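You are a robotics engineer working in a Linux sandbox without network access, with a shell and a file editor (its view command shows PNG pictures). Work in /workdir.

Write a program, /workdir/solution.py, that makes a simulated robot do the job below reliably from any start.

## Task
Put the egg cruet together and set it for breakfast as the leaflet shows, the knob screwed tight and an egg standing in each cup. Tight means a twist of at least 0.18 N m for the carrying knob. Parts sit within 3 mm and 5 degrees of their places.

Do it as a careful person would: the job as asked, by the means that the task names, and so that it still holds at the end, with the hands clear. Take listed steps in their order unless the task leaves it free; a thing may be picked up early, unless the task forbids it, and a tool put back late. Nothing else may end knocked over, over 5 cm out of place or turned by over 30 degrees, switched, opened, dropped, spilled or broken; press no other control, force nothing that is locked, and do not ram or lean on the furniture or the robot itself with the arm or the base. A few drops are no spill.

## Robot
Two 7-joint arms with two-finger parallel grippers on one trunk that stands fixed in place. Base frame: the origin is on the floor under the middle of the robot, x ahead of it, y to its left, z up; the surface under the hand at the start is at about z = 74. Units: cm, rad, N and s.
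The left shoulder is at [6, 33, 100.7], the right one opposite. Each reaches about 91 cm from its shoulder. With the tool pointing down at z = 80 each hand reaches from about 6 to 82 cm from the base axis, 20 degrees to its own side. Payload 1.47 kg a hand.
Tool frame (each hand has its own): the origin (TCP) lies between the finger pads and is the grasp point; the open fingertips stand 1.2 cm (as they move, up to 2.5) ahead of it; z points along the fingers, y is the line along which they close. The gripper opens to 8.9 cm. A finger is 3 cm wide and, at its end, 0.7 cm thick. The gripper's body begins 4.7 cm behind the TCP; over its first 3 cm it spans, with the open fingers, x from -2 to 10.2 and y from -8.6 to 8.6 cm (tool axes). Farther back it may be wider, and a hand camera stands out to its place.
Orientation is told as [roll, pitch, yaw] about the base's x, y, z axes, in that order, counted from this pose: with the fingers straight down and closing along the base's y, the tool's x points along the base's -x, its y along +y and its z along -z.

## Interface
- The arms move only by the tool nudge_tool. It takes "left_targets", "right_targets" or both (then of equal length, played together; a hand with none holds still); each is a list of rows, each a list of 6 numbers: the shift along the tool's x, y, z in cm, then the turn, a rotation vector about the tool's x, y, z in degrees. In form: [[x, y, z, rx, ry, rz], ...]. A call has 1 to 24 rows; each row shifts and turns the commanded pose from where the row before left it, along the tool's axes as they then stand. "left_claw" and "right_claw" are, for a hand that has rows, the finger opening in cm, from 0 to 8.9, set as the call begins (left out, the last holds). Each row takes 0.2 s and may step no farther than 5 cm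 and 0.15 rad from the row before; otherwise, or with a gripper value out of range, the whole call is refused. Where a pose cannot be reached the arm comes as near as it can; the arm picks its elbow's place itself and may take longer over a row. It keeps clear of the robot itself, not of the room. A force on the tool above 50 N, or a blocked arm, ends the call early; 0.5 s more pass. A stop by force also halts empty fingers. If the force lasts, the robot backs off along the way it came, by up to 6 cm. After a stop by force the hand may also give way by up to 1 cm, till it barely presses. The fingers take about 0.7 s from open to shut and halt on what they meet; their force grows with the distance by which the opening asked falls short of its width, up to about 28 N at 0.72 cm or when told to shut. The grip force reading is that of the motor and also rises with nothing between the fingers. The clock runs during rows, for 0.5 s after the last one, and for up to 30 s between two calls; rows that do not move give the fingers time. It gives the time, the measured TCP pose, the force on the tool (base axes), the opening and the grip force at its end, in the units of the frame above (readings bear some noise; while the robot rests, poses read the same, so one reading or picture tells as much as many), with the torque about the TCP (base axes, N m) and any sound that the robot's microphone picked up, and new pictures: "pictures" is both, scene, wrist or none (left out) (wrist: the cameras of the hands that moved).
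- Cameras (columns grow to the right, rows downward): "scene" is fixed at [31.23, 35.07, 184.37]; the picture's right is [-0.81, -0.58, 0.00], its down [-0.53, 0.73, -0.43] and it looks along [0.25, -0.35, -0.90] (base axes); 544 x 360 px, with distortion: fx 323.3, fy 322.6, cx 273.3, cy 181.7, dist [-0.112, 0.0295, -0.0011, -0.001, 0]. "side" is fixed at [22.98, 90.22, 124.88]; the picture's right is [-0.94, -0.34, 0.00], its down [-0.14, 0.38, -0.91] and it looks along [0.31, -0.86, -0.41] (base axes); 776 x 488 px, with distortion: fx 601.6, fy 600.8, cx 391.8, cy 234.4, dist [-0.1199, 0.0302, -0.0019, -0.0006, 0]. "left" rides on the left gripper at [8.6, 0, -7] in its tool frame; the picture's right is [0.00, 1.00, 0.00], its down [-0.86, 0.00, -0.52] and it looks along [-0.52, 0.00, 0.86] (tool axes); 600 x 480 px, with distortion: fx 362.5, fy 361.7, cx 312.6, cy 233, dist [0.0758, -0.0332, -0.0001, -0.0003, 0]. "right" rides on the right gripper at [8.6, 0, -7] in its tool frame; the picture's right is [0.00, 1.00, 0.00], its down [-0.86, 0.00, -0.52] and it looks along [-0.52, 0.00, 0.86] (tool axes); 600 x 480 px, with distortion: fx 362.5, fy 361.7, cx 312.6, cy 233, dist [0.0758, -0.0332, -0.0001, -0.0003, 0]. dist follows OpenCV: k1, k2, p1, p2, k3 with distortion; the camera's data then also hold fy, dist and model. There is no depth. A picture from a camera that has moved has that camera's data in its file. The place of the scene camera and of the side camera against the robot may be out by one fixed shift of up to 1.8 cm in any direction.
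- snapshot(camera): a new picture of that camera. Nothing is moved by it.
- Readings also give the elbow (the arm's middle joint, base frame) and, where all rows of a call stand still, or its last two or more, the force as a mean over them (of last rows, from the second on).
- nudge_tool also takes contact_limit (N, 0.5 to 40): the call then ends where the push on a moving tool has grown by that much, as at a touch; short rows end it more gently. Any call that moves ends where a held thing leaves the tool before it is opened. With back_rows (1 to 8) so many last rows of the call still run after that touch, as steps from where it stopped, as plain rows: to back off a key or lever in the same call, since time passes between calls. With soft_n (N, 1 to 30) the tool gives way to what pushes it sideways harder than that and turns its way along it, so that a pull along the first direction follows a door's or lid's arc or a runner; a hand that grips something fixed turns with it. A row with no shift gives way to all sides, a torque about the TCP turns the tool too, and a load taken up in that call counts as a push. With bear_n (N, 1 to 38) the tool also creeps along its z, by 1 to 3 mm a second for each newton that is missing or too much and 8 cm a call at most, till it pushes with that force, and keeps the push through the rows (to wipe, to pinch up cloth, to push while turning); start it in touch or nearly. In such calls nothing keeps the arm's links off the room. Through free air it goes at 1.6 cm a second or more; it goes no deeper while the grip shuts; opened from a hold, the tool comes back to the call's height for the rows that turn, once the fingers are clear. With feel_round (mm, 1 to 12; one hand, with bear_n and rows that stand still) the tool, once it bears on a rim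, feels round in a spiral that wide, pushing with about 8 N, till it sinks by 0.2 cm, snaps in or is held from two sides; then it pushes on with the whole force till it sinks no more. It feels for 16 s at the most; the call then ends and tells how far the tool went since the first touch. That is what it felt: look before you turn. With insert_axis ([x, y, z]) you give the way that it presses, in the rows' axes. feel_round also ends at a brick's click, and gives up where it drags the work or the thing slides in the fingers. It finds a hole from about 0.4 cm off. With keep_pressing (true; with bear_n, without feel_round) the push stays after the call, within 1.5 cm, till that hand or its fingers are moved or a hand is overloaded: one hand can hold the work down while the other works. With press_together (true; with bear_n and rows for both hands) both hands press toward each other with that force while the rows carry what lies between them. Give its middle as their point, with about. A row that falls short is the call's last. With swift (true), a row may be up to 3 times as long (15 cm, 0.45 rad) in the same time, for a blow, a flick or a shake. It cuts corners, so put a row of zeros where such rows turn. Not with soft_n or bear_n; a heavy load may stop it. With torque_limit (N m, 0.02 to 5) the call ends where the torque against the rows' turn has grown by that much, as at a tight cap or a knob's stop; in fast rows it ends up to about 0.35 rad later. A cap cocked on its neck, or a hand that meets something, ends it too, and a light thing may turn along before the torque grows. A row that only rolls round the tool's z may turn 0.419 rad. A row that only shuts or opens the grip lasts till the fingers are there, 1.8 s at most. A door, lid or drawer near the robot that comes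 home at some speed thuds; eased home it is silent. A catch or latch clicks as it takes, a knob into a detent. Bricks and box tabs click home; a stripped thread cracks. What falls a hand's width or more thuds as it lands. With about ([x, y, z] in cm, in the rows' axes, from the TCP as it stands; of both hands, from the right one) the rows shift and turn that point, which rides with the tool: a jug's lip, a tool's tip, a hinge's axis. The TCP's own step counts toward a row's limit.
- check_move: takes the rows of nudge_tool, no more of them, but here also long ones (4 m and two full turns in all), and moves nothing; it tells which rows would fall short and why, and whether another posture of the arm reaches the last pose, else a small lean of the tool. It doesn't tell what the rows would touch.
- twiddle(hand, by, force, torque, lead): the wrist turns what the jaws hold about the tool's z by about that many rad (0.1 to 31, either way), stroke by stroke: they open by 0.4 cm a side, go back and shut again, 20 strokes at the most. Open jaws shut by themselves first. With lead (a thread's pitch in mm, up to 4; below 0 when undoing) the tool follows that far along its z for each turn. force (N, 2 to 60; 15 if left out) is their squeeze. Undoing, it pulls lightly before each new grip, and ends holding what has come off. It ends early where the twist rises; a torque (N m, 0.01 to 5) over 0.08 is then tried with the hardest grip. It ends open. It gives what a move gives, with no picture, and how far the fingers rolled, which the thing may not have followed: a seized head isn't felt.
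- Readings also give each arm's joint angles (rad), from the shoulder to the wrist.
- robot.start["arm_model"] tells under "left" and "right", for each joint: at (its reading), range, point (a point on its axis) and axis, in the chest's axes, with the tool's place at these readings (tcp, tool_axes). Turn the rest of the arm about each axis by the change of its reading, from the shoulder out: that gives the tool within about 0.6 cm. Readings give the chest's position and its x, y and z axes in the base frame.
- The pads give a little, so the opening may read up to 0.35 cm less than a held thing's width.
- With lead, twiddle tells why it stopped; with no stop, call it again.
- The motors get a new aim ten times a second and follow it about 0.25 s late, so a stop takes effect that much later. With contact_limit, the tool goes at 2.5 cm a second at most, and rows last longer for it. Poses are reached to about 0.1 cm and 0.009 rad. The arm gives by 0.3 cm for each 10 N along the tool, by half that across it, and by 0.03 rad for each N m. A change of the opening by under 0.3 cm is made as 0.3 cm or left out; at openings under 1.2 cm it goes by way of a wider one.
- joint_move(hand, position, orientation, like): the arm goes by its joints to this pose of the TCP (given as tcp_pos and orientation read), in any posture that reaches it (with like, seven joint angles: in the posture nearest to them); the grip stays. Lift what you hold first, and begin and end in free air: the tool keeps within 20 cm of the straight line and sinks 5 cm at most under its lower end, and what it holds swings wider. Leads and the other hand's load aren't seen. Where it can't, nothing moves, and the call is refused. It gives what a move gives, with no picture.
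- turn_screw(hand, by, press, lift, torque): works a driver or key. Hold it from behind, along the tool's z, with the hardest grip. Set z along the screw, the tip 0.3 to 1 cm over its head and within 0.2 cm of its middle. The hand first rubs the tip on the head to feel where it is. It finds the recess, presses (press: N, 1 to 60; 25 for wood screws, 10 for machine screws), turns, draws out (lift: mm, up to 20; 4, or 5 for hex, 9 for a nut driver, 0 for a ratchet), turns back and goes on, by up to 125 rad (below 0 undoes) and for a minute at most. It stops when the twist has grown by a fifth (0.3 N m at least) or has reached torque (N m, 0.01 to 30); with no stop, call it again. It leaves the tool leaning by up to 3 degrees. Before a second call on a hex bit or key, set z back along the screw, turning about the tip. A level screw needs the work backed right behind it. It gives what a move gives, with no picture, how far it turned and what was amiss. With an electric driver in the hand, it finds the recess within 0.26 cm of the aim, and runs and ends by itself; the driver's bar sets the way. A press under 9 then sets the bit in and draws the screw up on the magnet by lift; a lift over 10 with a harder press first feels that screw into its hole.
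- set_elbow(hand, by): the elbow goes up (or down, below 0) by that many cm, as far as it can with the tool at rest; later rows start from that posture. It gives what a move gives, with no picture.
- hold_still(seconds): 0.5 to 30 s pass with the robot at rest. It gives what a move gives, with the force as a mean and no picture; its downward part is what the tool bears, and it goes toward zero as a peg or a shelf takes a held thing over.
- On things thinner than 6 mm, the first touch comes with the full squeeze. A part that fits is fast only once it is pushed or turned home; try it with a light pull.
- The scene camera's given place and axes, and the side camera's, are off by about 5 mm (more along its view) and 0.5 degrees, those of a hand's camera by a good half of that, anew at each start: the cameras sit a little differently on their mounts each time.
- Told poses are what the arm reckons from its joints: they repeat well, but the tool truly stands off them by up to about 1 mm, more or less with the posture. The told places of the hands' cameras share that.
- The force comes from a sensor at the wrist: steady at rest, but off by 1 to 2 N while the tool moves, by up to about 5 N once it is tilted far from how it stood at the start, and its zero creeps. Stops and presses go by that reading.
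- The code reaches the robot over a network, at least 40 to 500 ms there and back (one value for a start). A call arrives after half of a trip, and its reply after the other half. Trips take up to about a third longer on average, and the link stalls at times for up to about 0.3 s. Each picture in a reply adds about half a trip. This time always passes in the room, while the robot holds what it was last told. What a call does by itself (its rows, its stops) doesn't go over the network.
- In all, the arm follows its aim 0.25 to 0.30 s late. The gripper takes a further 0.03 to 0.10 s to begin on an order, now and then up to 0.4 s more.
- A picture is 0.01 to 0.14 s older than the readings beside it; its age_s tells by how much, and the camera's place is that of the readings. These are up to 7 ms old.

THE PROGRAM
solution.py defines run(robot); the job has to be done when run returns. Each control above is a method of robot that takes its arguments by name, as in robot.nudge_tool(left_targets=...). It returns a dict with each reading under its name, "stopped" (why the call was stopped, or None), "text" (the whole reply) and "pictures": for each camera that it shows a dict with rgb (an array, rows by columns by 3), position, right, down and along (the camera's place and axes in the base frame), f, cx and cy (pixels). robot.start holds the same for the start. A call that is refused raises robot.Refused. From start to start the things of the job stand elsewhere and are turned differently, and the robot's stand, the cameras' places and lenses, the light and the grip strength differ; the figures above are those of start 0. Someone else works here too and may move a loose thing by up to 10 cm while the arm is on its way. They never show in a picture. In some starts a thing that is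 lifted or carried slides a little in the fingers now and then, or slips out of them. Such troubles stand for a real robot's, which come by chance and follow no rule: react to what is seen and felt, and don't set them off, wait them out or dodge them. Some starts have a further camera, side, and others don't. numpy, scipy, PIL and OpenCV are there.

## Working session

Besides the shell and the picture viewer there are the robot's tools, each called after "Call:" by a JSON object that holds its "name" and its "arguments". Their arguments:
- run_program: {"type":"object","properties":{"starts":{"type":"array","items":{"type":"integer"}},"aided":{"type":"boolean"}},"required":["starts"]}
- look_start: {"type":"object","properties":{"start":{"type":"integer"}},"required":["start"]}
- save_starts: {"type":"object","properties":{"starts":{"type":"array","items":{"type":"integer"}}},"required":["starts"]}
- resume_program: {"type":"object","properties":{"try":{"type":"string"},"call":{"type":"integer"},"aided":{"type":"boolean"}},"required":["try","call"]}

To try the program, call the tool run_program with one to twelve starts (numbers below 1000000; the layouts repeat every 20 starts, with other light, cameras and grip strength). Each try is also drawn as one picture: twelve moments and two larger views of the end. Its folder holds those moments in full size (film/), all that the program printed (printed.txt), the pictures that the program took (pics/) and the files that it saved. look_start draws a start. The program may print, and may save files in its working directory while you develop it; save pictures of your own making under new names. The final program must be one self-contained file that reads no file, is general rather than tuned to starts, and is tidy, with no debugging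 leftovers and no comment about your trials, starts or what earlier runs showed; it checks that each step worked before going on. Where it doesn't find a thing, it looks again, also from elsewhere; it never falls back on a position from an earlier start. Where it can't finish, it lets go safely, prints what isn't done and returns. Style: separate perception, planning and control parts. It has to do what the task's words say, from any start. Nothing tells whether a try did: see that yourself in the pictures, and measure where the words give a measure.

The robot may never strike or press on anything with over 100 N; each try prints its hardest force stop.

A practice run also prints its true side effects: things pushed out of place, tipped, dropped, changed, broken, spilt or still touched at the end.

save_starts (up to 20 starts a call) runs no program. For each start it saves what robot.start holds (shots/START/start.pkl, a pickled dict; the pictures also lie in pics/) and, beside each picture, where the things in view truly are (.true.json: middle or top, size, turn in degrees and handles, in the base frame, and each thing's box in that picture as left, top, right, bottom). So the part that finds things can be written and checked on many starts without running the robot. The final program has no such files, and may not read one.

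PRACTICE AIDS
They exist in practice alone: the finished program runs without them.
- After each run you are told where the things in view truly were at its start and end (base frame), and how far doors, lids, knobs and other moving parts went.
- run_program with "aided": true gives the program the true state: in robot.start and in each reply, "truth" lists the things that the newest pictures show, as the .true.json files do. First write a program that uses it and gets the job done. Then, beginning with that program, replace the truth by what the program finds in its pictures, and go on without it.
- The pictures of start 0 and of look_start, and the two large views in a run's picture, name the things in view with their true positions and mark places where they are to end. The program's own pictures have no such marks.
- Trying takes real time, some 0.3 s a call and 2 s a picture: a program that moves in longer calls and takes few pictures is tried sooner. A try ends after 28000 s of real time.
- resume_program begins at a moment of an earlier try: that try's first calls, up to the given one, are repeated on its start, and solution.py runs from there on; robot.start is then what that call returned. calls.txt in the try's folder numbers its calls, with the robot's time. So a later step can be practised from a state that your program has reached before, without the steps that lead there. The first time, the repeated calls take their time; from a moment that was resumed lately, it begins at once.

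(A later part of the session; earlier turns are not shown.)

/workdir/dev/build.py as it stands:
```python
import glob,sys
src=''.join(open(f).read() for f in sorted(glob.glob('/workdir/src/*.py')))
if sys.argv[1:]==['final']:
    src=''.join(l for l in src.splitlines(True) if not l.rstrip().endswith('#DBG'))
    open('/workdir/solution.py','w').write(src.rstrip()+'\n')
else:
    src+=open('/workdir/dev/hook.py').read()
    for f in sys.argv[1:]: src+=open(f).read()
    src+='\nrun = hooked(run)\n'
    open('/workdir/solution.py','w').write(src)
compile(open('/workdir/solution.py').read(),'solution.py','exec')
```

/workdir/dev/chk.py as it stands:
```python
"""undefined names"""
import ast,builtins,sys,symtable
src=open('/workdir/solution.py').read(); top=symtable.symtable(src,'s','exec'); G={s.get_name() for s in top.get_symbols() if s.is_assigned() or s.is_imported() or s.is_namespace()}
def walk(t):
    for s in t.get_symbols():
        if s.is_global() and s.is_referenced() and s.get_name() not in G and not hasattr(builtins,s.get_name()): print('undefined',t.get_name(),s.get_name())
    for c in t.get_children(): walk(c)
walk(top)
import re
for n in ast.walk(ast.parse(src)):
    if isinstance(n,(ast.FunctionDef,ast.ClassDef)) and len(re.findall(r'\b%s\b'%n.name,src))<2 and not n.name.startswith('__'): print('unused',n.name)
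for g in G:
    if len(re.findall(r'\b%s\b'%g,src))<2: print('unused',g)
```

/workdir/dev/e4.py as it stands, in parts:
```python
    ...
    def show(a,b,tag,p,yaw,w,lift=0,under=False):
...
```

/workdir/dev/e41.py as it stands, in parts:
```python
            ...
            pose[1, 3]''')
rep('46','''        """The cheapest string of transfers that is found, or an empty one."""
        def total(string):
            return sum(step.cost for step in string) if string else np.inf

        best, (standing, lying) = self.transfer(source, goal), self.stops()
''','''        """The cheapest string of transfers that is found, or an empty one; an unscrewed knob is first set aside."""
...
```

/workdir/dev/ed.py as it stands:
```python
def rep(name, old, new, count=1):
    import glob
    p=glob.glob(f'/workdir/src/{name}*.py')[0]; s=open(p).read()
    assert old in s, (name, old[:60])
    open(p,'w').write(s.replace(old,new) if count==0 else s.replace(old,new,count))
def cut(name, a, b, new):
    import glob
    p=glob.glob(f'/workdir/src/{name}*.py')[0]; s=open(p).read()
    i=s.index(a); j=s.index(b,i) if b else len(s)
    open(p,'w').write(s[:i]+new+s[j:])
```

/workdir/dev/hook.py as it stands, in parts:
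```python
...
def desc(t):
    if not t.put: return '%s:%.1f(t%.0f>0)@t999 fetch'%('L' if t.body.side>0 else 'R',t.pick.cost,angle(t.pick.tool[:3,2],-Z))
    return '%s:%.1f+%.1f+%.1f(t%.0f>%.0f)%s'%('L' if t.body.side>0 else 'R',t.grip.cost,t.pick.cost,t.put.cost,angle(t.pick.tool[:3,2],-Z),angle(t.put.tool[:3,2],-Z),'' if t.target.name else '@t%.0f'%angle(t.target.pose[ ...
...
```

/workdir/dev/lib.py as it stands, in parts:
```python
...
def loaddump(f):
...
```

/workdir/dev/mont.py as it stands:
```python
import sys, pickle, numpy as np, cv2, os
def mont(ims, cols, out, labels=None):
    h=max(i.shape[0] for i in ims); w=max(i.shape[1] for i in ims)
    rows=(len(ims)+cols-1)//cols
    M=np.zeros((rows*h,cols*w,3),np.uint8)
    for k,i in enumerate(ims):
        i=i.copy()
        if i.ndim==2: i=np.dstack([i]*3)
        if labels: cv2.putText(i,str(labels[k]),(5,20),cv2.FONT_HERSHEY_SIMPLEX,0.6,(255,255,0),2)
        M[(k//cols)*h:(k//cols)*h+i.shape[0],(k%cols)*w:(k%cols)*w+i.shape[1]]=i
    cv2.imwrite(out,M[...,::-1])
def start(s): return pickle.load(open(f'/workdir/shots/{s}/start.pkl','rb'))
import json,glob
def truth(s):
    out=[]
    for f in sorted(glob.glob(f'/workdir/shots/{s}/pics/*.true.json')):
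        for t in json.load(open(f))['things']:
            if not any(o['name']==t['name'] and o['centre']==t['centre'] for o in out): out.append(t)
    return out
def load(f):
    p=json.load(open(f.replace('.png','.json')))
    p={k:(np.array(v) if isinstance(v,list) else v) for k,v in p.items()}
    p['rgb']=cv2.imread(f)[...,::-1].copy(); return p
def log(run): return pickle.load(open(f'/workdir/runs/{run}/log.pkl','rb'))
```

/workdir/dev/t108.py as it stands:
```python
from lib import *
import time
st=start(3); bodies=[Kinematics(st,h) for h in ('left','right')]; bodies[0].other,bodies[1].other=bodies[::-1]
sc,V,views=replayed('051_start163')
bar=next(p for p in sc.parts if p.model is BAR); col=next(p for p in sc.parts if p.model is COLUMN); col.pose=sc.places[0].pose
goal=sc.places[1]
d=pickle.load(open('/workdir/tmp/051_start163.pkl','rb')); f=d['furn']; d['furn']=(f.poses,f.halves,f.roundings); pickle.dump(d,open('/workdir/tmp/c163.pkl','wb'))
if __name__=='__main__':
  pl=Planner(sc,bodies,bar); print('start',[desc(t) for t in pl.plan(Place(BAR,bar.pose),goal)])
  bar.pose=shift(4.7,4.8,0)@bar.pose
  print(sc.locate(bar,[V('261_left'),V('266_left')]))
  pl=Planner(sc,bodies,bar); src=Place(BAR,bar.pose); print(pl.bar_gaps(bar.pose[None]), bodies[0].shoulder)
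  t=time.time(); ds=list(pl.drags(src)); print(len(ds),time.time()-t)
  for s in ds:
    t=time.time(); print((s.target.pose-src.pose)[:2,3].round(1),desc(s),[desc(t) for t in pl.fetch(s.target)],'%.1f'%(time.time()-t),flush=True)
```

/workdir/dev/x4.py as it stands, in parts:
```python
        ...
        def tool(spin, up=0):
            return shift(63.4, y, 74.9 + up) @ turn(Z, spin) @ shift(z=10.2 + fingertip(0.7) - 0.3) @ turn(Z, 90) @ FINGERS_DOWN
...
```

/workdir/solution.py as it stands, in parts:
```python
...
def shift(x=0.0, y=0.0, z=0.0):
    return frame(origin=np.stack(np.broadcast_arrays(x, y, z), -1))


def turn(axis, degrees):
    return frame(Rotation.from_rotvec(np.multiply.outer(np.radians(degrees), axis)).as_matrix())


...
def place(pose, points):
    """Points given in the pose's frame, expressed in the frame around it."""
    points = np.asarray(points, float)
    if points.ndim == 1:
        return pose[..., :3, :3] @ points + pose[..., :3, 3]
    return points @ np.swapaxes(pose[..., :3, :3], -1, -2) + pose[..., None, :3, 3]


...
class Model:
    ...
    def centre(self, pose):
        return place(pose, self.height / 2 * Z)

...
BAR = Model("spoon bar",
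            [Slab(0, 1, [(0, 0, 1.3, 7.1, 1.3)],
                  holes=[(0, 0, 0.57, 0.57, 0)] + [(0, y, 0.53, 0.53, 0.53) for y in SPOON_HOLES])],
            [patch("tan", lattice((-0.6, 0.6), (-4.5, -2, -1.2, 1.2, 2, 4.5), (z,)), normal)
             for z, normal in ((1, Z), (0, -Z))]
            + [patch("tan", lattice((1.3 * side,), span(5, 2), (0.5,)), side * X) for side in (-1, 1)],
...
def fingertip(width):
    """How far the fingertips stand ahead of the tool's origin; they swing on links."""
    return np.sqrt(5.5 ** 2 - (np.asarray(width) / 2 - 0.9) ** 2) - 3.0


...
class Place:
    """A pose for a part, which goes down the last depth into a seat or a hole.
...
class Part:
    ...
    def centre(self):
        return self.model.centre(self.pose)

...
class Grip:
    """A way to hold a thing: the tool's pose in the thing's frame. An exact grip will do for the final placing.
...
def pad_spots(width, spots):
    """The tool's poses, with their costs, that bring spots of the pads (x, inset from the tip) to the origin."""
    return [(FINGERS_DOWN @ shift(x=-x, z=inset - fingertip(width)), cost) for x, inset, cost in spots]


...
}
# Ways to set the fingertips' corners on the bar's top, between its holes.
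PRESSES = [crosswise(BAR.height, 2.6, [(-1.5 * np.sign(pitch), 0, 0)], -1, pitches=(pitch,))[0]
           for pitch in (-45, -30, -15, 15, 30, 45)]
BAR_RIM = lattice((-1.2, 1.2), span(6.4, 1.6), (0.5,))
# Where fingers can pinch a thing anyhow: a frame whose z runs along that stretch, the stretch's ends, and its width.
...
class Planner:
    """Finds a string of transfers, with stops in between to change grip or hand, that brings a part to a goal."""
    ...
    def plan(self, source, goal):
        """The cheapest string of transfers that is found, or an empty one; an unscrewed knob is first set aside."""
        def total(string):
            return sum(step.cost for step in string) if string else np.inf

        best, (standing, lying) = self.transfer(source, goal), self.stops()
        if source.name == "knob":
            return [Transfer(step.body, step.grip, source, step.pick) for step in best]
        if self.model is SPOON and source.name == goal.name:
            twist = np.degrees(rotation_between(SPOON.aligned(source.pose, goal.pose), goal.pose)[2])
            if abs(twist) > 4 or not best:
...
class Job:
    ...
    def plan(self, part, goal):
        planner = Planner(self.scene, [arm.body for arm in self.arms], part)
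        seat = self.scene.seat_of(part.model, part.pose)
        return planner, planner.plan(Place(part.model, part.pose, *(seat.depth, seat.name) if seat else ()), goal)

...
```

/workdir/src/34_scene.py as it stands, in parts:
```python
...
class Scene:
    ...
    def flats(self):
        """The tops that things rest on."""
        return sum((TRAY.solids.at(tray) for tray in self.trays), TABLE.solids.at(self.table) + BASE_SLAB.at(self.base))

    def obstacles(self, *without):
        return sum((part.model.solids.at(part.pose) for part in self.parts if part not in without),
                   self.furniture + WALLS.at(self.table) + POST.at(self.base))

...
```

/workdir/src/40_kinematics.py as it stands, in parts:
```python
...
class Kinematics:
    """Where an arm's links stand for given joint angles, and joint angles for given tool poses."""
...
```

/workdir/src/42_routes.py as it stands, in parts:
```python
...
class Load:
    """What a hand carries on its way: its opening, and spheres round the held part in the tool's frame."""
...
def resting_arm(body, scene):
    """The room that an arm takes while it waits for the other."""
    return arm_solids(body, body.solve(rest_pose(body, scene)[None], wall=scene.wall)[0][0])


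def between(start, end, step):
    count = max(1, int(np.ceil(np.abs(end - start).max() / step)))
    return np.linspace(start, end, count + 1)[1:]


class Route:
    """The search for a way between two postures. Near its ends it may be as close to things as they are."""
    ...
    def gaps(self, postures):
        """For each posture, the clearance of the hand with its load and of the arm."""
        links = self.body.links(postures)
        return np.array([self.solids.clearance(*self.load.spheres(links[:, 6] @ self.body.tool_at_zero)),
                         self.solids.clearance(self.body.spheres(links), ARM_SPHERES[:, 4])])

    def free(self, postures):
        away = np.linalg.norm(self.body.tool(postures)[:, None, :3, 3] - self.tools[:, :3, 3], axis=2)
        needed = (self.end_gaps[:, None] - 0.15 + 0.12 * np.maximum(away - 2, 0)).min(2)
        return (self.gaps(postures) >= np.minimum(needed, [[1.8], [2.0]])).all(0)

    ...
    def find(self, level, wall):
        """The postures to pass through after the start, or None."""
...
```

```bash
cd /workdir/dev; cat > e76.py <<'E'
from ed import *
cut('44', "# Ways to set the fingertips' corners", "BAR_RIM =", '''# Ways to set the fingertips' corners on the bar's top between its holes, with the hand leaning to one side of it.
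PRESSES = [Grip(shift(x=side * aside, z=BAR.height) @ turn(Y, side * pitch) @ spot, 2.6, cost, False)
           for side in (-1, 1) for pitch in (30, 45, 60) for aside in (0, 0.4)
           for spot, cost in pad_spots(2.6, [(-1.5 * side, 0, 3 * aside)])]
''')
rep('46', '''        """The cheapest string of transfers that is found, or an empty one; an unscrewed knob is first set aside."""
''', '''        """The cheapest string of transfers that is found, or an empty one.

        An unscrewed knob is first set aside, and a bar that no finger can get round is first slid into the open.
        """
''')
E
python e76.py; cat > t112.py <<'E'
from t108 import *
for g in PRESSES: print(place(g.tool,np.array([(x,1.65,fingertip(2.6)) for x in(-1.5,1.5)])).round(2).tolist())
bar.pose=shift(4.65,4.9,0)@bar.pose
pl=Planner(sc,bodies,bar); p=pl.plan(Place(BAR,bar.pose),goal); print([desc(t) for t in p],BAR.centre(p[0].target.pose))
E
python t112.py; python build.py final; awk 'length>120' ../solution.py; python chk.py; grep -c "dbg\|DBG" ../solution.py; diff ../bak/solution_051.py ../solution.py; cp ../solution.py ../bak/solution_054.py; cp -r ../src ../bak/src_c14; df -h /workdir | tail -1
```

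```text
[[2.6, 1.65, 2.5], [-0.0, 1.65, 1.0]]
[[2.2, 1.65, 2.5], [-0.4, 1.65, 1.0]]
[[2.12, 1.65, 3.12], [0.0, 1.65, 1.0]]
[[1.72, 1.65, 3.12], [-0.4, 1.65, 1.0]]
[[1.5, 1.65, 3.6], [0.0, 1.65, 1.0]]
[[1.1, 1.65, 3.6], [-0.4, 1.65, 1.0]]
[[0.0, 1.65, 1.0], [-2.6, 1.65, 2.5]]
[[0.4, 1.65, 1.0], [-2.2, 1.65, 2.5]]
[[0.0, 1.65, 1.0], [-2.12, 1.65, 3.12]]
[[0.4, 1.65, 1.0], [-1.72, 1.65, 3.12]]
[[0.0, 1.65, 1.0], [-1.5, 1.65, 3.6]]
[[0.4, 1.65, 1.0], [-1.1, 1.65, 3.6]]
['L:0.0+2.6+1.3(t60>60)@t0', 'L:4.8(t34>0)@t999 fetch'] [78.264 51.755 74.538]
0
1474c1474
< @dataclass
---
> @dataclass(eq=False)
1537a1538,1542
> # Ways to set the fingertips' corners on the bar's top between its holes, with the hand leaning to one side of it.
> PRESSES = [Grip(shift(x=side * aside, z=BAR.height) @ turn(Y, side * pitch) @ spot, 2.6, cost, False)
>            for side in (-1, 1) for pitch in (30, 45, 60) for aside in (0, 0.4)
>            for spot, cost in pad_spots(2.6, [(-1.5 * side, 0, 3 * aside)])]
> BAR_RIM = lattice((-1.2, 1.2), span(6.4, 1.6), (0.5,))
1648a1654,1657
>     def bar_gaps(self, poses):
>         """How near the bar's sides come to other things at these poses."""
>         return (self.scene.flats() + self.obstacles).clearance(place(poses, BAR_RIM), 0 * BAR_RIM[:, 0])
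> 
1652,1653c1661
<         rim = lattice((-1.2, 1.2), span(6.4, 1.6), (0.5,))
<         gaps = (self.scene.flats() + self.obstacles).clearance(place(np.vstack([squared, [pose]]), rim), 0 * rim[:, 0])
---
>         gaps = self.bar_gaps(np.vstack([squared, [pose]]))
1758a1767,1780
>     def drags(self, source):
>         """Moves that slide a flat-lying bar over its top without running it into anything or off an edge."""
>         presser, least = Planner(self.scene, self.bodies, self.part, PRESSES), self.bar_gaps(source.pose[None])[0]
>         for heading in turn(Z, np.arange(0, 360, 30))[:, :3, 0]:
>             for length in np.arange(1.4, 7.1, 1.4):
>                 stop = Place(BAR, shift(*length * heading) @ source.pose)
>                 borne = self.scene.flats().distances(place(stop.pose, BAR_RIM / 2)).min(0).max() < 0.6
>                 if not borne or self.bar_gaps(stop.pose[None])[0] < min(least, 0.4) - 0.05:
>                     break
>                 steps = [step for step in presser.transfer(source, stop) if np.allclose(step.pick.way, step.put.way)]
>                 if not steps:
>                     break
>                 yield steps[0]
> 
1813c1835,1838
<         """The cheapest string of transfers that is found, or an empty one; an unscrewed knob is first set aside."""
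---
>         """The cheapest string of transfers that is found, or an empty one.
> 
>         An unscrewed knob is first set aside, and a bar that no finger can get round is first slid into the open.
>         """
1839a1865,1868
>         if not best and self.model is BAR and not source.name:
>             strings = [[drag, step] for drag in self.drags(source)
>                        for step in self.transfer(drag.target, goal) + self.fetch(drag.target)]
>             return min(strings, key=total, default=[])
2199a2229,2231
>             if transfer.grip in PRESSES:
>                 self.drag(arm, planner.part, transfer)
>                 return
2223a2256,2264
> 
>     def drag(self, arm, part, transfer):
>         """Press the fingertips lightly on a flat part and slide it over the top."""
>         slide = transfer.target.pose @ inverse(transfer.source.pose)
>         self.approach(arm, part, transfer.pick, transfer.grip.width)
>         start = shift(z=-0.2) @ arm.pose
>         arm.glide((start, 0.07), (slide @ start, 0.4), bear_n=8, insert_axis=(-Z @ start[:3, :3]).tolist())
>         part.pose = slide @ part.pose
>         self.release(arm, transfer.grip.width, transfer.target.rise * Z)
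/dev/vda        252G   14G   68G  18% /
```

Call:
{"name": "run_program", "arguments": {"starts": [163,161,162,164,165,167]}}

```text
start 163: the program ran to its end; ended at 1799 s after 767 calls; force stops 0; side effects: none; picture: runs/054_start163/film.png
truly, at the start (base frame, cm): wooden column middle [46.5, 25.0, 76.4], turned 48.0 degrees; spoon bar middle [78.5, 43.9, 74.5], turned -89.0 degrees; egg cup middle [63.2, 45.4, 77.1], turned -67.0 degrees; boiled egg middle [49.4, -29.9, 76.8], turned 75.0 degrees; egg cup middle [62.9, 21.8, 77.1], turned 28.0 degrees; boiled egg middle [48.1, -18.6, 76.2], turned 109.0 degrees; egg cup middle [73.6, 32.9, 77.1], turned -31.0 degrees; boiled egg middle [60.6, -33.1, 77.7], turned -42.0 degrees; egg cup middle [75.5, 15.1, 76.0], turned 169.0 degrees; boiled egg middle [53.2, -39.3, 77.7], turned -58.0 degrees; egg spoon middle [73.9, -15.5, 80.7], turned -90.0 degrees; egg spoon middle [73.9, -20.0, 80.7], turned -90.0 degrees; egg spoon middle [73.9, -24.5, 80.7], turned -90.0 degrees; egg spoon middle [73.9, -29.0, 80.7], turned -90.0 degrees; salt pot middle [77.5, -29.6, 77.7], turned 95.0 degrees; pepper pot middle [69.0, -23.7, 77.7], turned 31.0 degrees
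truly, at the end (base frame, cm): wooden column middle [63.3, 2.6, 78.1], turned 68.0 degrees; spoon bar middle [63.3, 2.6, 81.1], turned -90.0 degrees; egg cup middle [67.9, 6.3, 77.1], turned -82.0 degrees; boiled egg middle [58.8, -1.0, 79.7], turned 68.0 degrees; egg cup middle [68.0, -1.0, 77.1], turned -157.0 degrees; boiled egg middle [58.6, 6.1, 79.7], turned 65.0 degrees; egg cup middle [58.8, -1.1, 77.1], turned -25.0 degrees; boiled egg middle [68.0, -1.0, 79.7], turned 131.0 degrees; egg cup middle [58.6, 6.1, 77.1], turned -95.0 degrees; boiled egg middle [67.9, 6.3, 79.7], turned 147.0 degrees; egg spoon middle [63.2, 8.5, 80.7], turned -90.0 degrees; egg spoon middle [63.5, -3.3, 80.7], turned -89.0 degrees; egg spoon middle [63.3, 5.9, 80.7], turned -90.0 degrees; egg spoon middle [63.4, -0.6, 80.7], turned -89.0 degrees; salt pot middle [63.3, 11.6, 77.7], turned 177.0 degrees; pepper pot middle [63.4, -6.4, 77.7], turned -61.0 degrees
the cruet is put together and set

start 161: the program ran to its end; ended at 1671 s after 703 calls; force stops 0; side effects: none; picture: runs/054_start161/film.png
truly, at the start (base frame, cm): wooden column middle [47.3, 27.9, 76.4], turned -55.0 degrees; spoon bar middle [77.8, 37.3, 75.4], turned 62.0 degrees; egg cup middle [59.5, 43.5, 77.1], turned -159.0 degrees; boiled egg middle [57.4, -17.0, 77.9], turned -90.0 degrees; egg cup middle [65.2, 20.5, 77.1], turned 151.0 degrees; boiled egg middle [48.6, -16.1, 76.8], turned 30.0 degrees; egg cup middle [66.4, 40.9, 77.1], turned -93.0 degrees; boiled egg middle [69.1, -17.7, 77.7], turned 171.0 degrees; egg cup middle [58.0, 31.5, 77.1], turned 134.0 degrees; boiled egg middle [75.9, -38.1, 77.7], turned 136.0 degrees; egg spoon middle [73.9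, -15.5, 80.7], turned -90.0 degrees; egg spoon middle [73.9, -20.0, 80.7], turned -90.0 degrees; egg spoon middle [73.9, -24.5, 80.7], turned -90.0 degrees; egg spoon middle [73.9, -29.0, 80.7], turned -90.0 degrees; salt pot middle [57.3, -39.2, 77.7], turned 19.0 degrees; pepper pot middle [64.2, -35.2, 77.7], turned -132.0 degrees
truly, at the end (base frame, cm): wooden column middle [63.3, 2.6, 78.1], turned -45.0 degrees; spoon bar middle [63.4, 2.5, 81.1], turned -90.0 degrees; egg cup middle [68.0, -1.0, 77.1], turned -10.0 degrees; boiled egg middle [68.1, 6.1, 79.7], turned -3.0 degrees; egg cup middle [68.1, 6.1, 77.1], turned 1.0 degrees; boiled egg middle [68.0, -1.0, 79.7], turned 179.0 degrees; egg cup middle [58.7, 6.1, 77.1], turned -120.0 degrees; boiled egg middle [58.6, -1.0, 79.7], turned -179.0 degrees; egg cup middle [58.6, -1.0, 77.1], turned -42.0 degrees; boiled egg middle [58.7, 6.1, 79.7], turned 166.0 degrees; egg spoon middle [63.5, 8.4, 80.7], turned -92.0 degrees; egg spoon middle [63.3, -3.4, 80.7], turned -90.0 degrees; egg spoon middle [63.3, 5.6, 80.7], turned -90.0 degrees; egg spoon middle [63.3, -0.6, 80.7], turned -89.0 degrees; salt pot middle [63.4, 11.5, 77.7], turned 94.0 degrees; pepper pot middle [63.4, -6.5, 77.7], turned 134.0 degrees
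the cruet is put together and set

start 162: the program ran to its end; ended at 1494 s after 644 calls; force stops 0; side effects: none; picture: runs/054_start162/film.png
truly, at the start (base frame, cm): wooden column middle [52.2, 20.8, 77.3], turned 111.0 degrees; spoon bar middle [72.4, 32.3, 75.4], turned 131.0 degrees; egg cup middle [52.8, 34.5, 77.1], turned -92.0 degrees; boiled egg middle [42.8, -16.3, 76.8], turned 109.0 degrees; egg cup middle [49.9, 14.9, 77.1], turned 74.0 degrees; boiled egg middle [44.7, -24.4, 76.8], turned 135.0 degrees; egg cup middle [61.3, 31.9, 77.1], turned -92.0 degrees; boiled egg middle [49.0, -41.8, 77.7], turned -99.0 degrees; egg cup middle [60.8, 16.8, 77.1], turned 1.0 degrees; boiled egg middle [56.4, -37.1, 77.7], turned 114.0 degrees; egg spoon middle [68.9, -20.5, 80.7], turned -90.0 degrees; egg spoon middle [68.9, -25.0, 80.7], turned -90.0 degrees; egg spoon middle [68.9, -29.5, 80.7], turned -90.0 degrees; egg spoon middle [68.9, -34.0, 80.7], turned -90.0 degrees; salt pot middle [64.3, -47.4, 75.4], turned -179.0 degrees; pepper pot middle [64.1, -19.3, 77.7], turned -24.0 degrees
truly, at the end (base frame, cm): wooden column middle [58.3, -2.5, 78.1], turned 83.0 degrees; spoon bar middle [58.4, -2.5, 81.1], turned 90.0 degrees; egg cup middle [63.1, 1.2, 77.1], turned -75.0 degrees; boiled egg middle [63.1, 1.2, 79.7], turned 91.0 degrees; egg cup middle [63.1, -6.1, 77.1], turned 92.0 degrees; boiled egg middle [53.6, -6.1, 79.7], turned 134.0 degrees; egg cup middle [53.7, 1.1, 77.1], turned -108.0 degrees; boiled egg middle [53.7, 1.1, 79.7], turned -92.0 degrees; egg cup middle [53.7, -6.1, 77.1], turned -164.0 degrees; boiled egg middle [63.2, -6.1, 79.7], turned 123.0 degrees; egg spoon middle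 [58.4, -5.6, 80.7], turned -89.0 degrees; egg spoon middle [58.4, 0.6, 80.7], turned -89.0 degrees; egg spoon middle [58.4, -8.3, 80.7], turned -89.0 degrees; egg spoon middle [58.4, 3.2, 80.7], turned 91.0 degrees; salt pot middle [58.4, 6.5, 77.7], turned -116.0 degrees; pepper pot middle [58.4, -11.6, 77.7], turned -127.0 degrees
the cruet is put together and set

start 164: the program ran to its end; ended at 1742 s after 721 calls; force stops 0; side effects: none; picture: runs/054_start164/film.png
truly, at the start (base frame, cm): wooden column middle [46.9, 24.1, 76.4], turned -103.0 degrees; spoon bar middle [73.6, 42.0, 75.4], turned 87.0 degrees; egg cup middle [59.2, 41.7, 77.1], turned -88.0 degrees; boiled egg middle [48.7, -24.1, 76.8], turned 27.0 degrees; egg cup middle [65.4, 26.6, 77.1], turned 19.0 degrees; boiled egg middle [50.5, -35.1, 76.8], turned -169.0 degrees; egg cup middle [67.7, 42.0, 77.1], turned -88.0 degrees; boiled egg middle [60.6, -14.0, 77.7], turned -157.0 degrees; egg cup middle [67.9, 33.5, 77.1], turned -88.0 degrees; boiled egg middle [69.1, -25.5, 77.7], turned 171.0 degrees; egg spoon middle [73.9, -15.5, 80.7], turned -90.0 degrees; egg spoon middle [73.9, -20.0, 80.7], turned -90.0 degrees; egg spoon middle [73.9, -24.5, 80.7], turned -90.0 degrees; egg spoon middle [73.9, -29.0, 80.7], turned -90.0 degrees; salt pot middle [58.9, -38.6, 77.7], turned 136.0 degrees; pepper pot middle [81.8, -31.1, 75.4], turned 89.0 degrees
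truly, at the end (base frame, cm): wooden column middle [63.3, 2.5, 78.1], turned -98.0 degrees; spoon bar middle [63.4, 2.5, 81.1], turned -90.0 degrees; egg cup middle [68.2, -1.1, 77.1], turned -105.0 degrees; boiled egg middle [58.7, 6.2, 79.7], turned 18.0 degrees; egg cup middle [58.8, 6.2, 77.1], turned 3.0 degrees; boiled egg middle [68.2, -1.1, 79.7], turned 3.0 degrees; egg cup middle [68.1, 6.1, 77.1], turned -79.0 degrees; boiled egg middle [68.1, 6.1, 79.7], turned -65.0 degrees; egg cup middle [58.7, -1.0, 77.1], turned 88.0 degrees; boiled egg middle [58.7, -1.0, 79.7], turned -180.0 degrees; egg spoon middle [63.5, 8.3, 80.7], turned -90.0 degrees; egg spoon middle [63.4, -3.3, 80.7], turned -89.0 degrees; egg spoon middle [63.5, 5.6, 80.7], turned -91.0 degrees; egg spoon middle [63.4, -0.5, 80.7], turned -89.0 degrees; salt pot middle [63.4, 11.6, 77.7], turned -146.0 degrees; pepper pot middle [63.4, -6.4, 77.7], turned 173.0 degrees
the cruet is put together and set

start 165: the program ran to its end; ended at 1373 s after 645 calls; force stops 0; side effects: none; picture: runs/054_start165/film.png
truly, at the start (base frame, cm): wooden column middle [50.1, 18.6, 77.3], turned 78.0 degrees; spoon bar middle [72.0, 34.4, 75.4], turned -47.0 degrees; egg cup middle [53.9, 43.9, 76.0], turned -38.0 degrees; boiled egg middle [44.2, -18.2, 76.8], turned 63.0 degrees; egg cup middle [57.4, 16.3, 77.1], turned 101.0 degrees; boiled egg middle [51.7, -33.8, 77.7], turned 2.0 degrees; egg cup middle [61.0, 34.7, 77.1], turned -94.0 degrees; boiled egg middle [72.8, -32.6, 77.7], turned 92.0 degrees; egg cup middle [58.1, 24.0, 77.1], turned 165.0 degrees; boiled egg middle [60.2, -37.1, 77.7], turned -73.0 degrees; egg spoon middle [68.9, -20.5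, 80.7], turned -90.0 degrees; egg spoon middle [68.9, -25.0, 80.7], turned -90.0 degrees; egg spoon middle [68.9, -29.5, 80.7], turned -90.0 degrees; egg spoon middle [68.9, -34.0, 80.7], turned -90.0 degrees; salt pot middle [50.3, -43.5, 77.7], turned 162.0 degrees; pepper pot middle [55.6, -18.2, 77.7], turned 164.0 degrees
truly, at the end (base frame, cm): wooden column middle [58.4, -2.5, 78.1], turned 100.0 degrees; spoon bar middle [58.4, -2.5, 81.1], turned -90.0 degrees; egg cup middle [53.8, 1.1, 77.1], turned -165.0 degrees; boiled egg middle [63.2, 1.1, 79.7], turned 52.0 degrees; egg cup middle [63.2, -6.1, 77.1], turned -165.0 degrees; boiled egg middle [63.2, -6.1, 79.7], turned 3.0 degrees; egg cup middle [63.2, 1.1, 77.1], turned -85.0 degrees; boiled egg middle [53.8, 1.1, 79.7], turned 98.0 degrees; egg cup middle [53.7, -6.1, 77.1], turned -2.0 degrees; boiled egg middle [53.7, -6.1, 79.7], turned -64.0 degrees; egg spoon middle [58.3, -5.6, 80.7], turned -89.0 degrees; egg spoon middle [58.4, 0.6, 80.7], turned -90.0 degrees; egg spoon middle [58.4, -8.3, 80.7], turned -90.0 degrees; egg spoon middle [58.4, 3.2, 80.7], turned 90.0 degrees; salt pot middle [58.3, 6.5, 77.7], turned -92.0 degrees; pepper pot middle [58.4, -11.6, 77.7], turned 57.0 degrees
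the cruet is put together and set

start 167: the program ran to its end; ended at 1497 s after 670 calls; force stops 0; side effects: none; picture: runs/054_start167/film.png
truly, at the start (base frame, cm): wooden column middle [36.1, 45.0, 76.4], turned -118.0 degrees; spoon bar middle [71.6, 45.4, 75.4], turned -85.0 degrees; egg cup middle [63.1, 46.2, 77.1], turned -172.0 degrees; boiled egg middle [48.4, -18.3, 77.7], turned -128.0 degrees; egg cup middle [58.7, 36.3, 77.1], turned 28.0 degrees; boiled egg middle [42.9, -9.8, 76.8], turned 150.0 degrees; egg cup middle [61.3, 28.8, 77.1], turned 13.0 degrees; boiled egg middle [56.7, -9.9, 77.7], turned -59.0 degrees; egg cup middle [72.3, 32.5, 77.1], turned 3.0 degrees; boiled egg middle [77.6, -31.2, 76.2], turned -49.0 degrees; egg spoon middle [68.9, -10.5, 80.7], turned -90.0 degrees; egg spoon middle [68.9, -15.0, 80.7], turned -90.0 degrees; egg spoon middle [68.9, -19.5, 80.7], turned -90.0 degrees; egg spoon middle [68.9, -24.0, 80.7], turned -90.0 degrees; salt pot middle [56.8, -20.9, 77.7], turned -165.0 degrees; pepper pot middle [72.8, -9.9, 77.7], turned 70.0 degrees
truly, at the end (base frame, cm): wooden column middle [58.3, 7.5, 78.1], turned -140.0 degrees; spoon bar middle [58.4, 7.5, 81.1], turned 90.0 degrees; egg cup middle [53.7, 3.9, 77.1], turned -1.0 degrees; boiled egg middle [53.7, 4.0, 79.7], turned -147.0 degrees; egg cup middle [63.2, 4.0, 77.1], turned 19.0 degrees; boiled egg middle [63.1, 11.2, 79.7], turned -159.0 degrees; egg cup middle [63.1, 11.2, 77.1], turned 15.0 degrees; boiled egg middle [63.2, 4.0, 79.7], turned -32.0 degrees; egg cup middle [53.8, 11.2, 77.1], turned -15.0 degrees; boiled egg middle [53.8, 11.2, 79.7], turned -20.0 degrees; egg spoon middle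 [58.3, 13.3, 80.7], turned -93.0 degrees; egg spoon middle [58.4, 4.2, 80.7], turned -90.0 degrees; egg spoon middle [58.4, 10.8, 80.7], turned 91.0 degrees; egg spoon middle [58.3, 1.6, 80.7], turned -91.0 degrees; salt pot middle [58.4, 16.5, 77.7], turned 158.0 degrees; pepper pot middle [58.4, -1.6, 77.7], turned -24.0 degrees
the cruet is put together and set
```

```bash
cd /workdir/dev; cat endv.py; python endv.py 054; python build.py x9.py
```

```text
"""last wrist pictures of the cruet for each start of a run: endv.py RUN"""
import sys,glob,cv2,numpy as np
rows=[]
for d in sorted(glob.glob(f'/workdir/runs/{sys.argv[1]}_start*')):
    fs=sorted(glob.glob(d+'/pics/*.png'),key=lambda f:int(f.split('/')[-1].split('_')[0]))
    for f in (fs[-7],fs[-3]):
        im=cv2.imread(f)[40:400,80:540]; im=np.clip(im*(215/np.percentile(im,98)),0,255).astype(np.uint8); im=cv2.resize(im,(368,288))
        cv2.putText(im,d.split('start')[-1],(4,20),0,0.7,(0,255,255),2); rows.append(im)
while len(rows)%4: rows.append(0*rows[0])
cv2.imwrite('/workdir/tmp/a.png',np.vstack([np.hstack(rows[i:i+4]) for i in range(0,len(rows),4)]))
```

View /workdir/tmp/a.png

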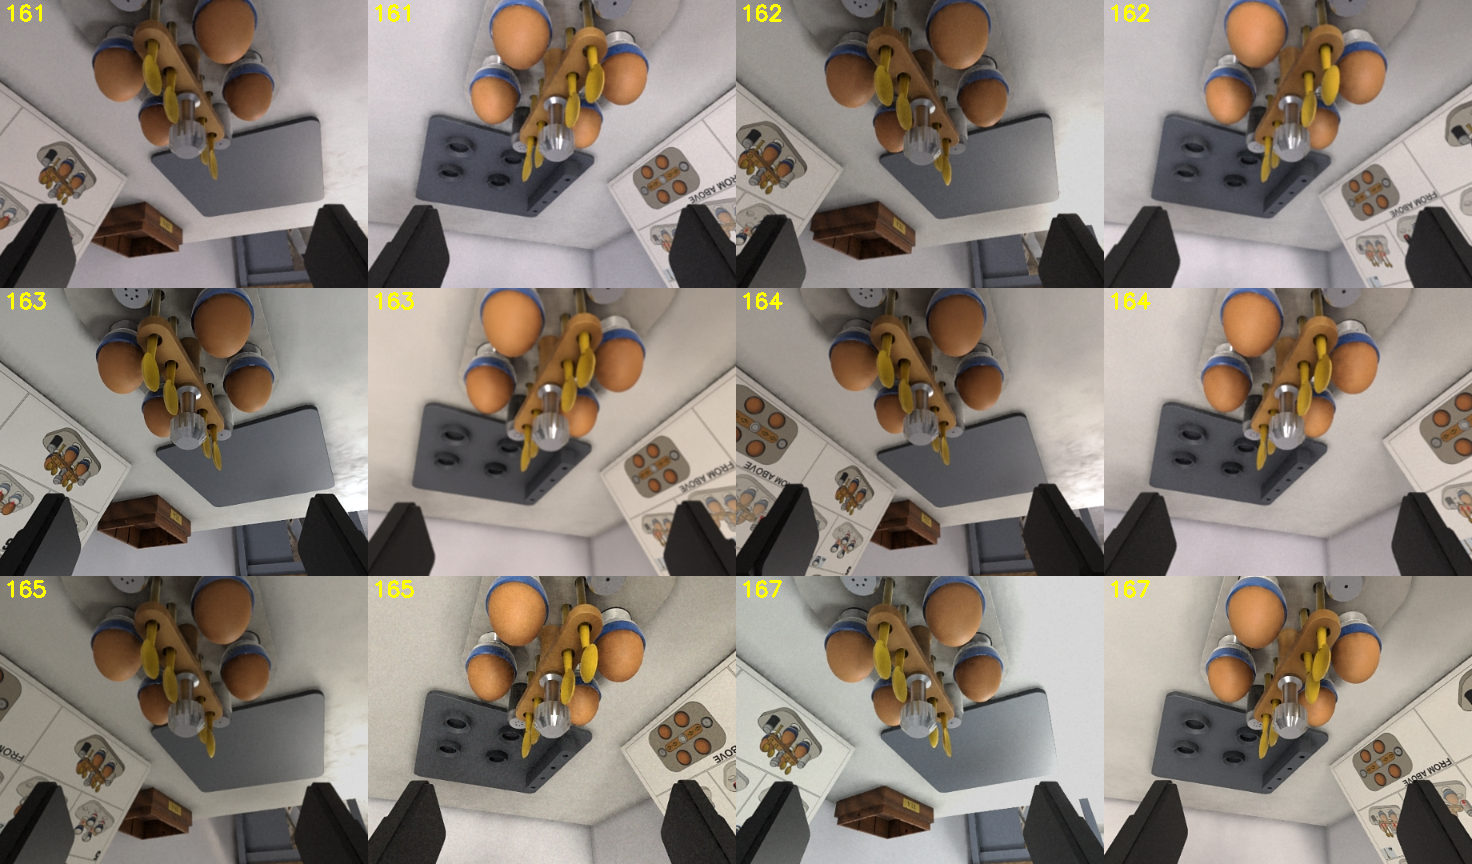

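Call:
{"name": "resume_program", "arguments": {"try": "051_start163", "call": 183}}

```text
start 163: the program ran to its end; ended at 538 s after 64 calls; force stops 0; side effects: none; picture: runs/055_start163/film.png
truly, at the start (base frame, cm): wooden column middle [46.5, 25.0, 76.4], turned 48.0 degrees; spoon bar middle [78.5, 43.9, 74.5], turned -89.0 degrees; egg cup middle [63.2, 45.4, 77.1], turned -67.0 degrees; boiled egg middle [49.4, -29.9, 76.8], turned 75.0 degrees; egg cup middle [62.9, 21.8, 77.1], turned 28.0 degrees; boiled egg middle [48.1, -18.6, 76.2], turned 109.0 degrees; egg cup middle [73.6, 32.9, 77.1], turned -31.0 degrees; boiled egg middle [60.6, -33.1, 77.7], turned -42.0 degrees; egg cup middle [75.5, 15.1, 76.0], turned 169.0 degrees; boiled egg middle [53.2, -39.3, 77.7], turned -58.0 degrees; egg spoon middle [73.9, -15.5, 80.7], turned -90.0 degrees; egg spoon middle [73.9, -20.0, 80.7], turned -90.0 degrees; egg spoon middle [73.9, -24.5, 80.7], turned -90.0 degrees; egg spoon middle [73.9, -29.0, 80.7], turned -90.0 degrees; salt pot middle [77.5, -29.6, 77.7], turned 95.0 degrees; pepper pot middle [69.0, -23.7, 77.7], turned 31.0 degrees
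truly, at the end (base frame, cm): wooden column middle [63.4, 2.5, 78.1], turned 61.0 degrees; spoon bar middle [63.4, 2.5, 81.1], turned -90.0 degrees; egg cup middle [62.4, 45.3, 77.1], turned -65.0 degrees; boiled egg middle [49.4, -29.9, 76.8], turned 75.0 degrees; egg cup middle [62.7, 21.7, 77.1], turned 30.0 degrees; boiled egg middle [48.1, -18.6, 76.2], turned 109.0 degrees; egg cup middle [73.1, 33.1, 77.1], turned -29.0 degrees; boiled egg middle [60.6, -33.1, 77.7], turned -42.0 degrees; egg cup middle [75.5, 15.1, 76.0], turned 169.0 degrees; boiled egg middle [53.2, -39.3, 77.7], turned -58.0 degrees; egg spoon middle [73.9, -15.5, 80.7], turned -90.0 degrees; egg spoon middle [73.9, -20.0, 80.7], turned -90.0 degrees; egg spoon middle [73.9, -24.5, 80.7], turned -90.0 degrees; egg spoon middle [73.9, -29.0, 80.7], turned -90.0 degrees; salt pot middle [77.5, -29.6, 77.7], turned 95.0 degrees; pepper pot middle [69.0, -23.7, 77.7], turned 31.0 degrees
setback the spoon bar is not where it was
setback the spoon bar is not where it was
setback the spoon bar is not where it was
the left arm couldn't be put away: there is no clear way
the right arm couldn't be put away: there is no clear way
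not done: spoon bar, knob, cup 1, cup 2, cup 3, cup 4, egg 1, egg 2, egg 3, egg 4, salt pot, pepper pot, spoon 1, spoon 2, spoon 3, spoon 4
```

```bash
cd /workdir/dev; python build.py final; cmp ../solution.py ../bak/solution_054.py && echo restored; cd ..; cat runs/055_start163/log.txt | cut -c1-200
```

```text
restored
[12 395 1] locate spoon bar [83.14 48.84 74.54] t0 h84 q 0.83 1.00 2.0 ERR [4.64 4.94 0.04] truth tilt 0
[12 395 58] plan spoon bar ['L:0.0+2.1+1.3(t60>60)@t0', 'L:4.8(t33>0)@t999 fetch']
[15 432 58] ready [ 0.   -0.01 -0.  ] q 0.87 1.00 0.8 opening 2.60
[17 440 58] dragged [-4.56  2.83  0.16] [2.8 0.5 7. ] None
[27 457 59] locate spoon bar [78.26 51.64 74.54] t0 h71 q 0.83 1.00 2.0 ERR [-0.24  7.74  0.04] truth tilt 0
[27 457 63] plan spoon bar ['L:4.4(t35>0)@t999 fetch']
[29 464 63] ready [-0.01  0.01 -0.  ] q 0.84 1.00 0.9 opening 6.31
[31 470 63] closed spoon bar 2.75 [-2.8  -3.77 -0.72] [-0.24 -0.2  -0.3 ]
[33 475 63] askew 2.75 [ 0.84  6.   19.65] q 0.26 1.00 0.9 [78.24 52.45 79.18] t5 h170 ERR [-0.26  8.55  4.68] truth tilt 0
[33 475 63] way down  [48.37 16.12 74.54] t0 h0 1.28
[37 481 63] follow spoon bar [-0.01 -0.01  0.   -0.01 -0.    0.  ] [ 0.36 -0.01 -0.19] q 0.25 0.88 still 0.24 was 0.27 
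[37 481 63] aim ERR [-30.15 -27.78   5.05] truth tilt 0
[39 486 63]    >> nudge_tool stopped in row 9 (left hand): touch | 
[39 486 63] lowered [ 0.04 -0.04  0.12] [-0.4 -0.3  0.2] 2.64
[47 498 64] locate spoon bar [48.51 15.38 74.54] t0 h125 q 0.86 1.00 2.0 ERR [-29.99 -28.52   0.04] truth tilt 0
[47 498 64] plan spoon bar ['L:0.0+0.6+1.1(t0>0)']
[49 502 64] ready [-0.01 -0.   -0.  ] q 0.81 0.90 1.0 opening 5.00
[51 508 64] closed spoon bar 2.56 [ 0.21 -0.19  0.1 ] [ 0.   -0.   -0.01]
[52 509 64] held 2.56 [-0.02 -0.01 -0.  ] q 0.82 0.41 0.8 ERR [-30.01 -28.5    0.02] truth tilt 0
[55 515 64] follow spoon bar [ 0.02  0.   -0.01  0.02  0.01 -0.01] [ 0.08 -0.1  -0.11] q 0.76 0.78 still 0.77 was 0.84 
[55 515 64] aim ERR [-15.2  -41.28  11.66] truth tilt 0
[55 515 64] base [-0.03 -0.01] 0.03 q 0.96 0.57
[55 515 64] drift base [-0.  0.  0.] q 0.96 0.57
[57 521 64]    >> nudge_tool stopped in row 16 (left hand): touch | 
[57 521 64] lowered [ 0.07 -0.02  0.81] [-0.9  0.  -0.4] 2.56
[58 523 64] pushed [ 0.07 -0.03  0.8 ] [-4.4  2.   6.6]
[59 525 64]    >> nudge_tool stopped in row 2 (left hand): it sank and bears again, or is held from two sides | the left tool went since the first touch: [-0.11, 0.06, -0.81]
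[59 525 64] felt [-0.05  0.03  0.01] [-0.4 -0.4  0.1]
[61 529 65] no route left [ 0.46  0.67  0.05  1.31 -0.04  1.15 -1.06] [ 0.67  0.59 -0.02  1.42 -0.37  1.11 -0.75] [60.69 -0.05 91.45]
[61 529 65] tour there is no clear way
[61 529 65] no route left [ 0.46  0.67  0.05  1.31 -0.04  1.15 -1.06] [ 0.49  0.67 -0.    1.22 -0.    1.25  0.49] [63.35  2.61 92.11]
[61 529 65] tour there is no clear way
[61 529 65] no route left [ 0.46  0.67  0.05  1.31 -0.04  1.15 -1.06] [-0.09 -0.47  0.    2.33 -0.    1.28 -0.09] [ 40.    36.   102.04]
[61 529 65] tour there is no clear way
[61 529 66] no route left [ 0.46  0.67  0.05  1.31 -0.04  1.15 -1.06] [-0.09 -0.47  0.    2.33 -0.    1.28 -0.09] [ 40.    36.   102.04]
[61 529 66] tour there is no clear way
[61 529 66] TROUBLE the spoon bar is not where it was
[62 532 66] no route left [ 0.46  0.66  0.05  1.25 -0.04  1.21 -1.06] [ 0.57  0.35 -0.02  1.85 -0.29  0.67 -1.59] [59.58  2.61 91.45]
[62 532 66] tour there is no clear way
[62 532 67] no route left [ 0.46  0.66  0.05  1.25 -0.04  1.21 -1.06] [0.43 0.23 0.01 1.91 0.19 0.68 1.88] [59.72  6.24 95.21]
[62 532 67] tour there is no clear way
[62 532 68] no route left [ 0.46  0.66  0.05  1.25 -0.04  1.21 -1.06] [-0.09 -0.47  0.    2.33 -0.    1.28 -0.09] [ 40.    36.   102.04]
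[62 532 68] tour there is no clear way
[62 532 69] no route left [ 0.46  0.66  0.05  1.25 -0.04  1.21 -1.06] [-0.09 -0.47  0.    2.33 -0.    1.28 -0.09] [ 40.    36.   102.04]
[62 532 69] tour there is no clear way
[62 532 69] TROUBLE the spoon bar is not where it was
[63 536 69] no route left [ 0.46  0.66  0.05  1.25 -0.04  1.21 -1.06] [ 0.57  0.35 -0.02  1.85 -0.29  0.67 -1.59] [59.58  2.61 91.45]
[63 536 69] tour there is no clear way
[63 536 69] no route left [ 0.46  0.66  0.05  1.25 -0.04  1.21 -1.06] [ 0.49  0.67 -0.    1.22 -0.    1.25 -0.3 ] [63.35  2.61 92.11]
[63 536 69] tour there is no clear way
[63 536 70] no route left [ 0.46  0.66  0.05  1.25 -0.04  1.21 -1.06] [-0.09 -0.47  0.    2.33 -0.    1.28 -0.09] [ 40.    36.   102.04]
[63 536 70] tour there is no clear way
[63 536 70] no route left [ 0.46  0.66  0.05  1.25 -0.04  1.21 -1.06] [-0.09 -0.47  0.    2.33 -0.    1.28 -0.09] [ 40.    36.   102.04]
[63 536 70] tour there is no clear way
[63 536 70] TROUBLE the spoon bar is not where it was
[64 538 71] no route left [ 0.46  0.66  0.05  1.25 -0.04  1.22 -1.06] [-0.09 -0.47  0.    2.33 -0.    1.28 -0.09] [ 40.    36.   102.04]
[64 538 72] no route left [ 0.46  0.66  0.05  1.25 -0.04  1.22 -1.06] [-0.09 -0.47  0.    2.33 -0.    1.28 -0.09] [ 40.    36.   102.04]
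[64 538 72] end maxrss MB 238
```

```bash
cd /workdir/dev; cat > t113.py <<'E'
from lib import *
st=start(3); bodies=[Kinematics(st,h) for h in ('left','right')]; bodies[0].other,bodies[1].other=bodies[::-1]
views,sc,part,d=loaddump('../runs/055_start163/d055_aim.pkl'); part.pose=sc.places[1].pose; sc.parts.append(part)
for p in sc.parts: print(p.model.name,show(p.model,p.pose))
b=bodies[0]
solids=sc.flats()+sc.obstacles()+resting_arm(bodies[1],sc)
for q in ([0.46,0.67,0.05,1.31,-0.04,1.15,-1.06],[0.46,0.66,0.05,1.25,-0.04,1.21,-1.06]):
  q=np.array(q); g=np.array([-0.09,-0.47,0,2.33,0,1.28,-0.09])
  r=Route(b,q,g,Load(3.8),solids); print(r.tools[:,:3,3],r.end_gaps, r.find(sc.level,sc.wall))
  P=between(q,g,0.06); print(r.gaps(P).round(1), r.free(P)*1, b.tool(P)[:,2,3].round(1))
E
python t113.py; cat ../runs/055_start163/calls.txt | tail -12
```

```text
column [63.37  2.62 78.16] t0 h136
spoon [ 73.99 -28.84  80.54] t1 h-165
spoon [ 73.93 -15.35  80.41] t1 h-168
spoon [ 73.99 -24.33  80.56] t1 h-151
spoon [ 73.94 -19.82  80.53] t1 h-132
egg [ 60.71 -33.04  77.67] t1 h153
egg [ 48.13 -18.59  76.21] t84 h-166
egg [ 53.31 -39.26  77.67] t0 h-15
egg [ 49.48 -29.86  76.88] t1 h88
cup [73.53 32.97 77.13] t0 h-147
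cup [62.81 21.87 77.13] t0 h-100
cup [63.18 45.46 77.13] t0 h-83
cup [75.46 15.18 76.11] t81 h-90
pot [ 77.63 -29.44  77.63] t0 h-57
pot [ 69.06 -23.63  77.62] t0 h122
knob [60.5 36.5 77.7] t0 h0
spoon bar [63.37  2.63 81.11] t0 h136
[[ 63.005   2.424  89.333]
 [ 39.937  36.084 102.196]] [[3. 3.]
 [3. 3.]] [[-0.09 -0.47  0.    2.33  0.    1.28 -0.09]]
[[3. 3. 3. 3. 3. 3. 3. 3. 3. 3. 3. 3. 3. 3. 3. 3. 3. 3. 3. 3.]
 [3. 3. 3. 3. 3. 3. 3. 3. 3. 3. 3. 3. 3. 3. 3. 3. 3. 3. 3. 3.]] [1 1 1 1 1 1 1 1 1 1 1 1 1 1 1 1 1 1 1 1] [ 90.8  92.1  93.4  94.7  95.8  96.9  97.9  98.7  99.6 100.3 100.9 101.4 101.9 102.2 102.4 102.6 102.6 102.6 102.4 102.2]
[[ 63.422   2.319  92.063]
 [ 39.937  36.084 102.196]] [[3. 3.]
 [3. 3.]] [[-0.09 -0.47  0.    2.33  0.    1.28 -0.09]]
[[3. 3. 3. 3. 3. 3. 3. 3. 3. 3. 3. 3. 3. 3. 3. 3. 3. 3. 3.]
 [3. 3. 3. 3. 3. 3. 3. 3. 3. 3. 3. 3. 3. 3. 3. 3. 3. 3. 3.]] [1 1 1 1 1 1 1 1 1 1 1 1 1 1 1 1 1 1 1] [ 93.4  94.7  95.9  97.   98.1  99.   99.9 100.6 101.3 101.8 102.3 102.6 102.9 103.  103.1 103.  102.8 102.6 102.2]
236 512.1 s nudge_tool
237 514.2 s joint_move
238 515.2 s nudge_tool
239 517.0 s nudge_tool
240 521.0 s nudge_tool
241 522.6 s nudge_tool
242 525.2 s nudge_tool
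243 526.4 s nudge_tool
244 528.6 s nudge_tool
245 531.8 s nudge_tool
246 535.6 s nudge_tool
247 538.4 s nudge_tool
```

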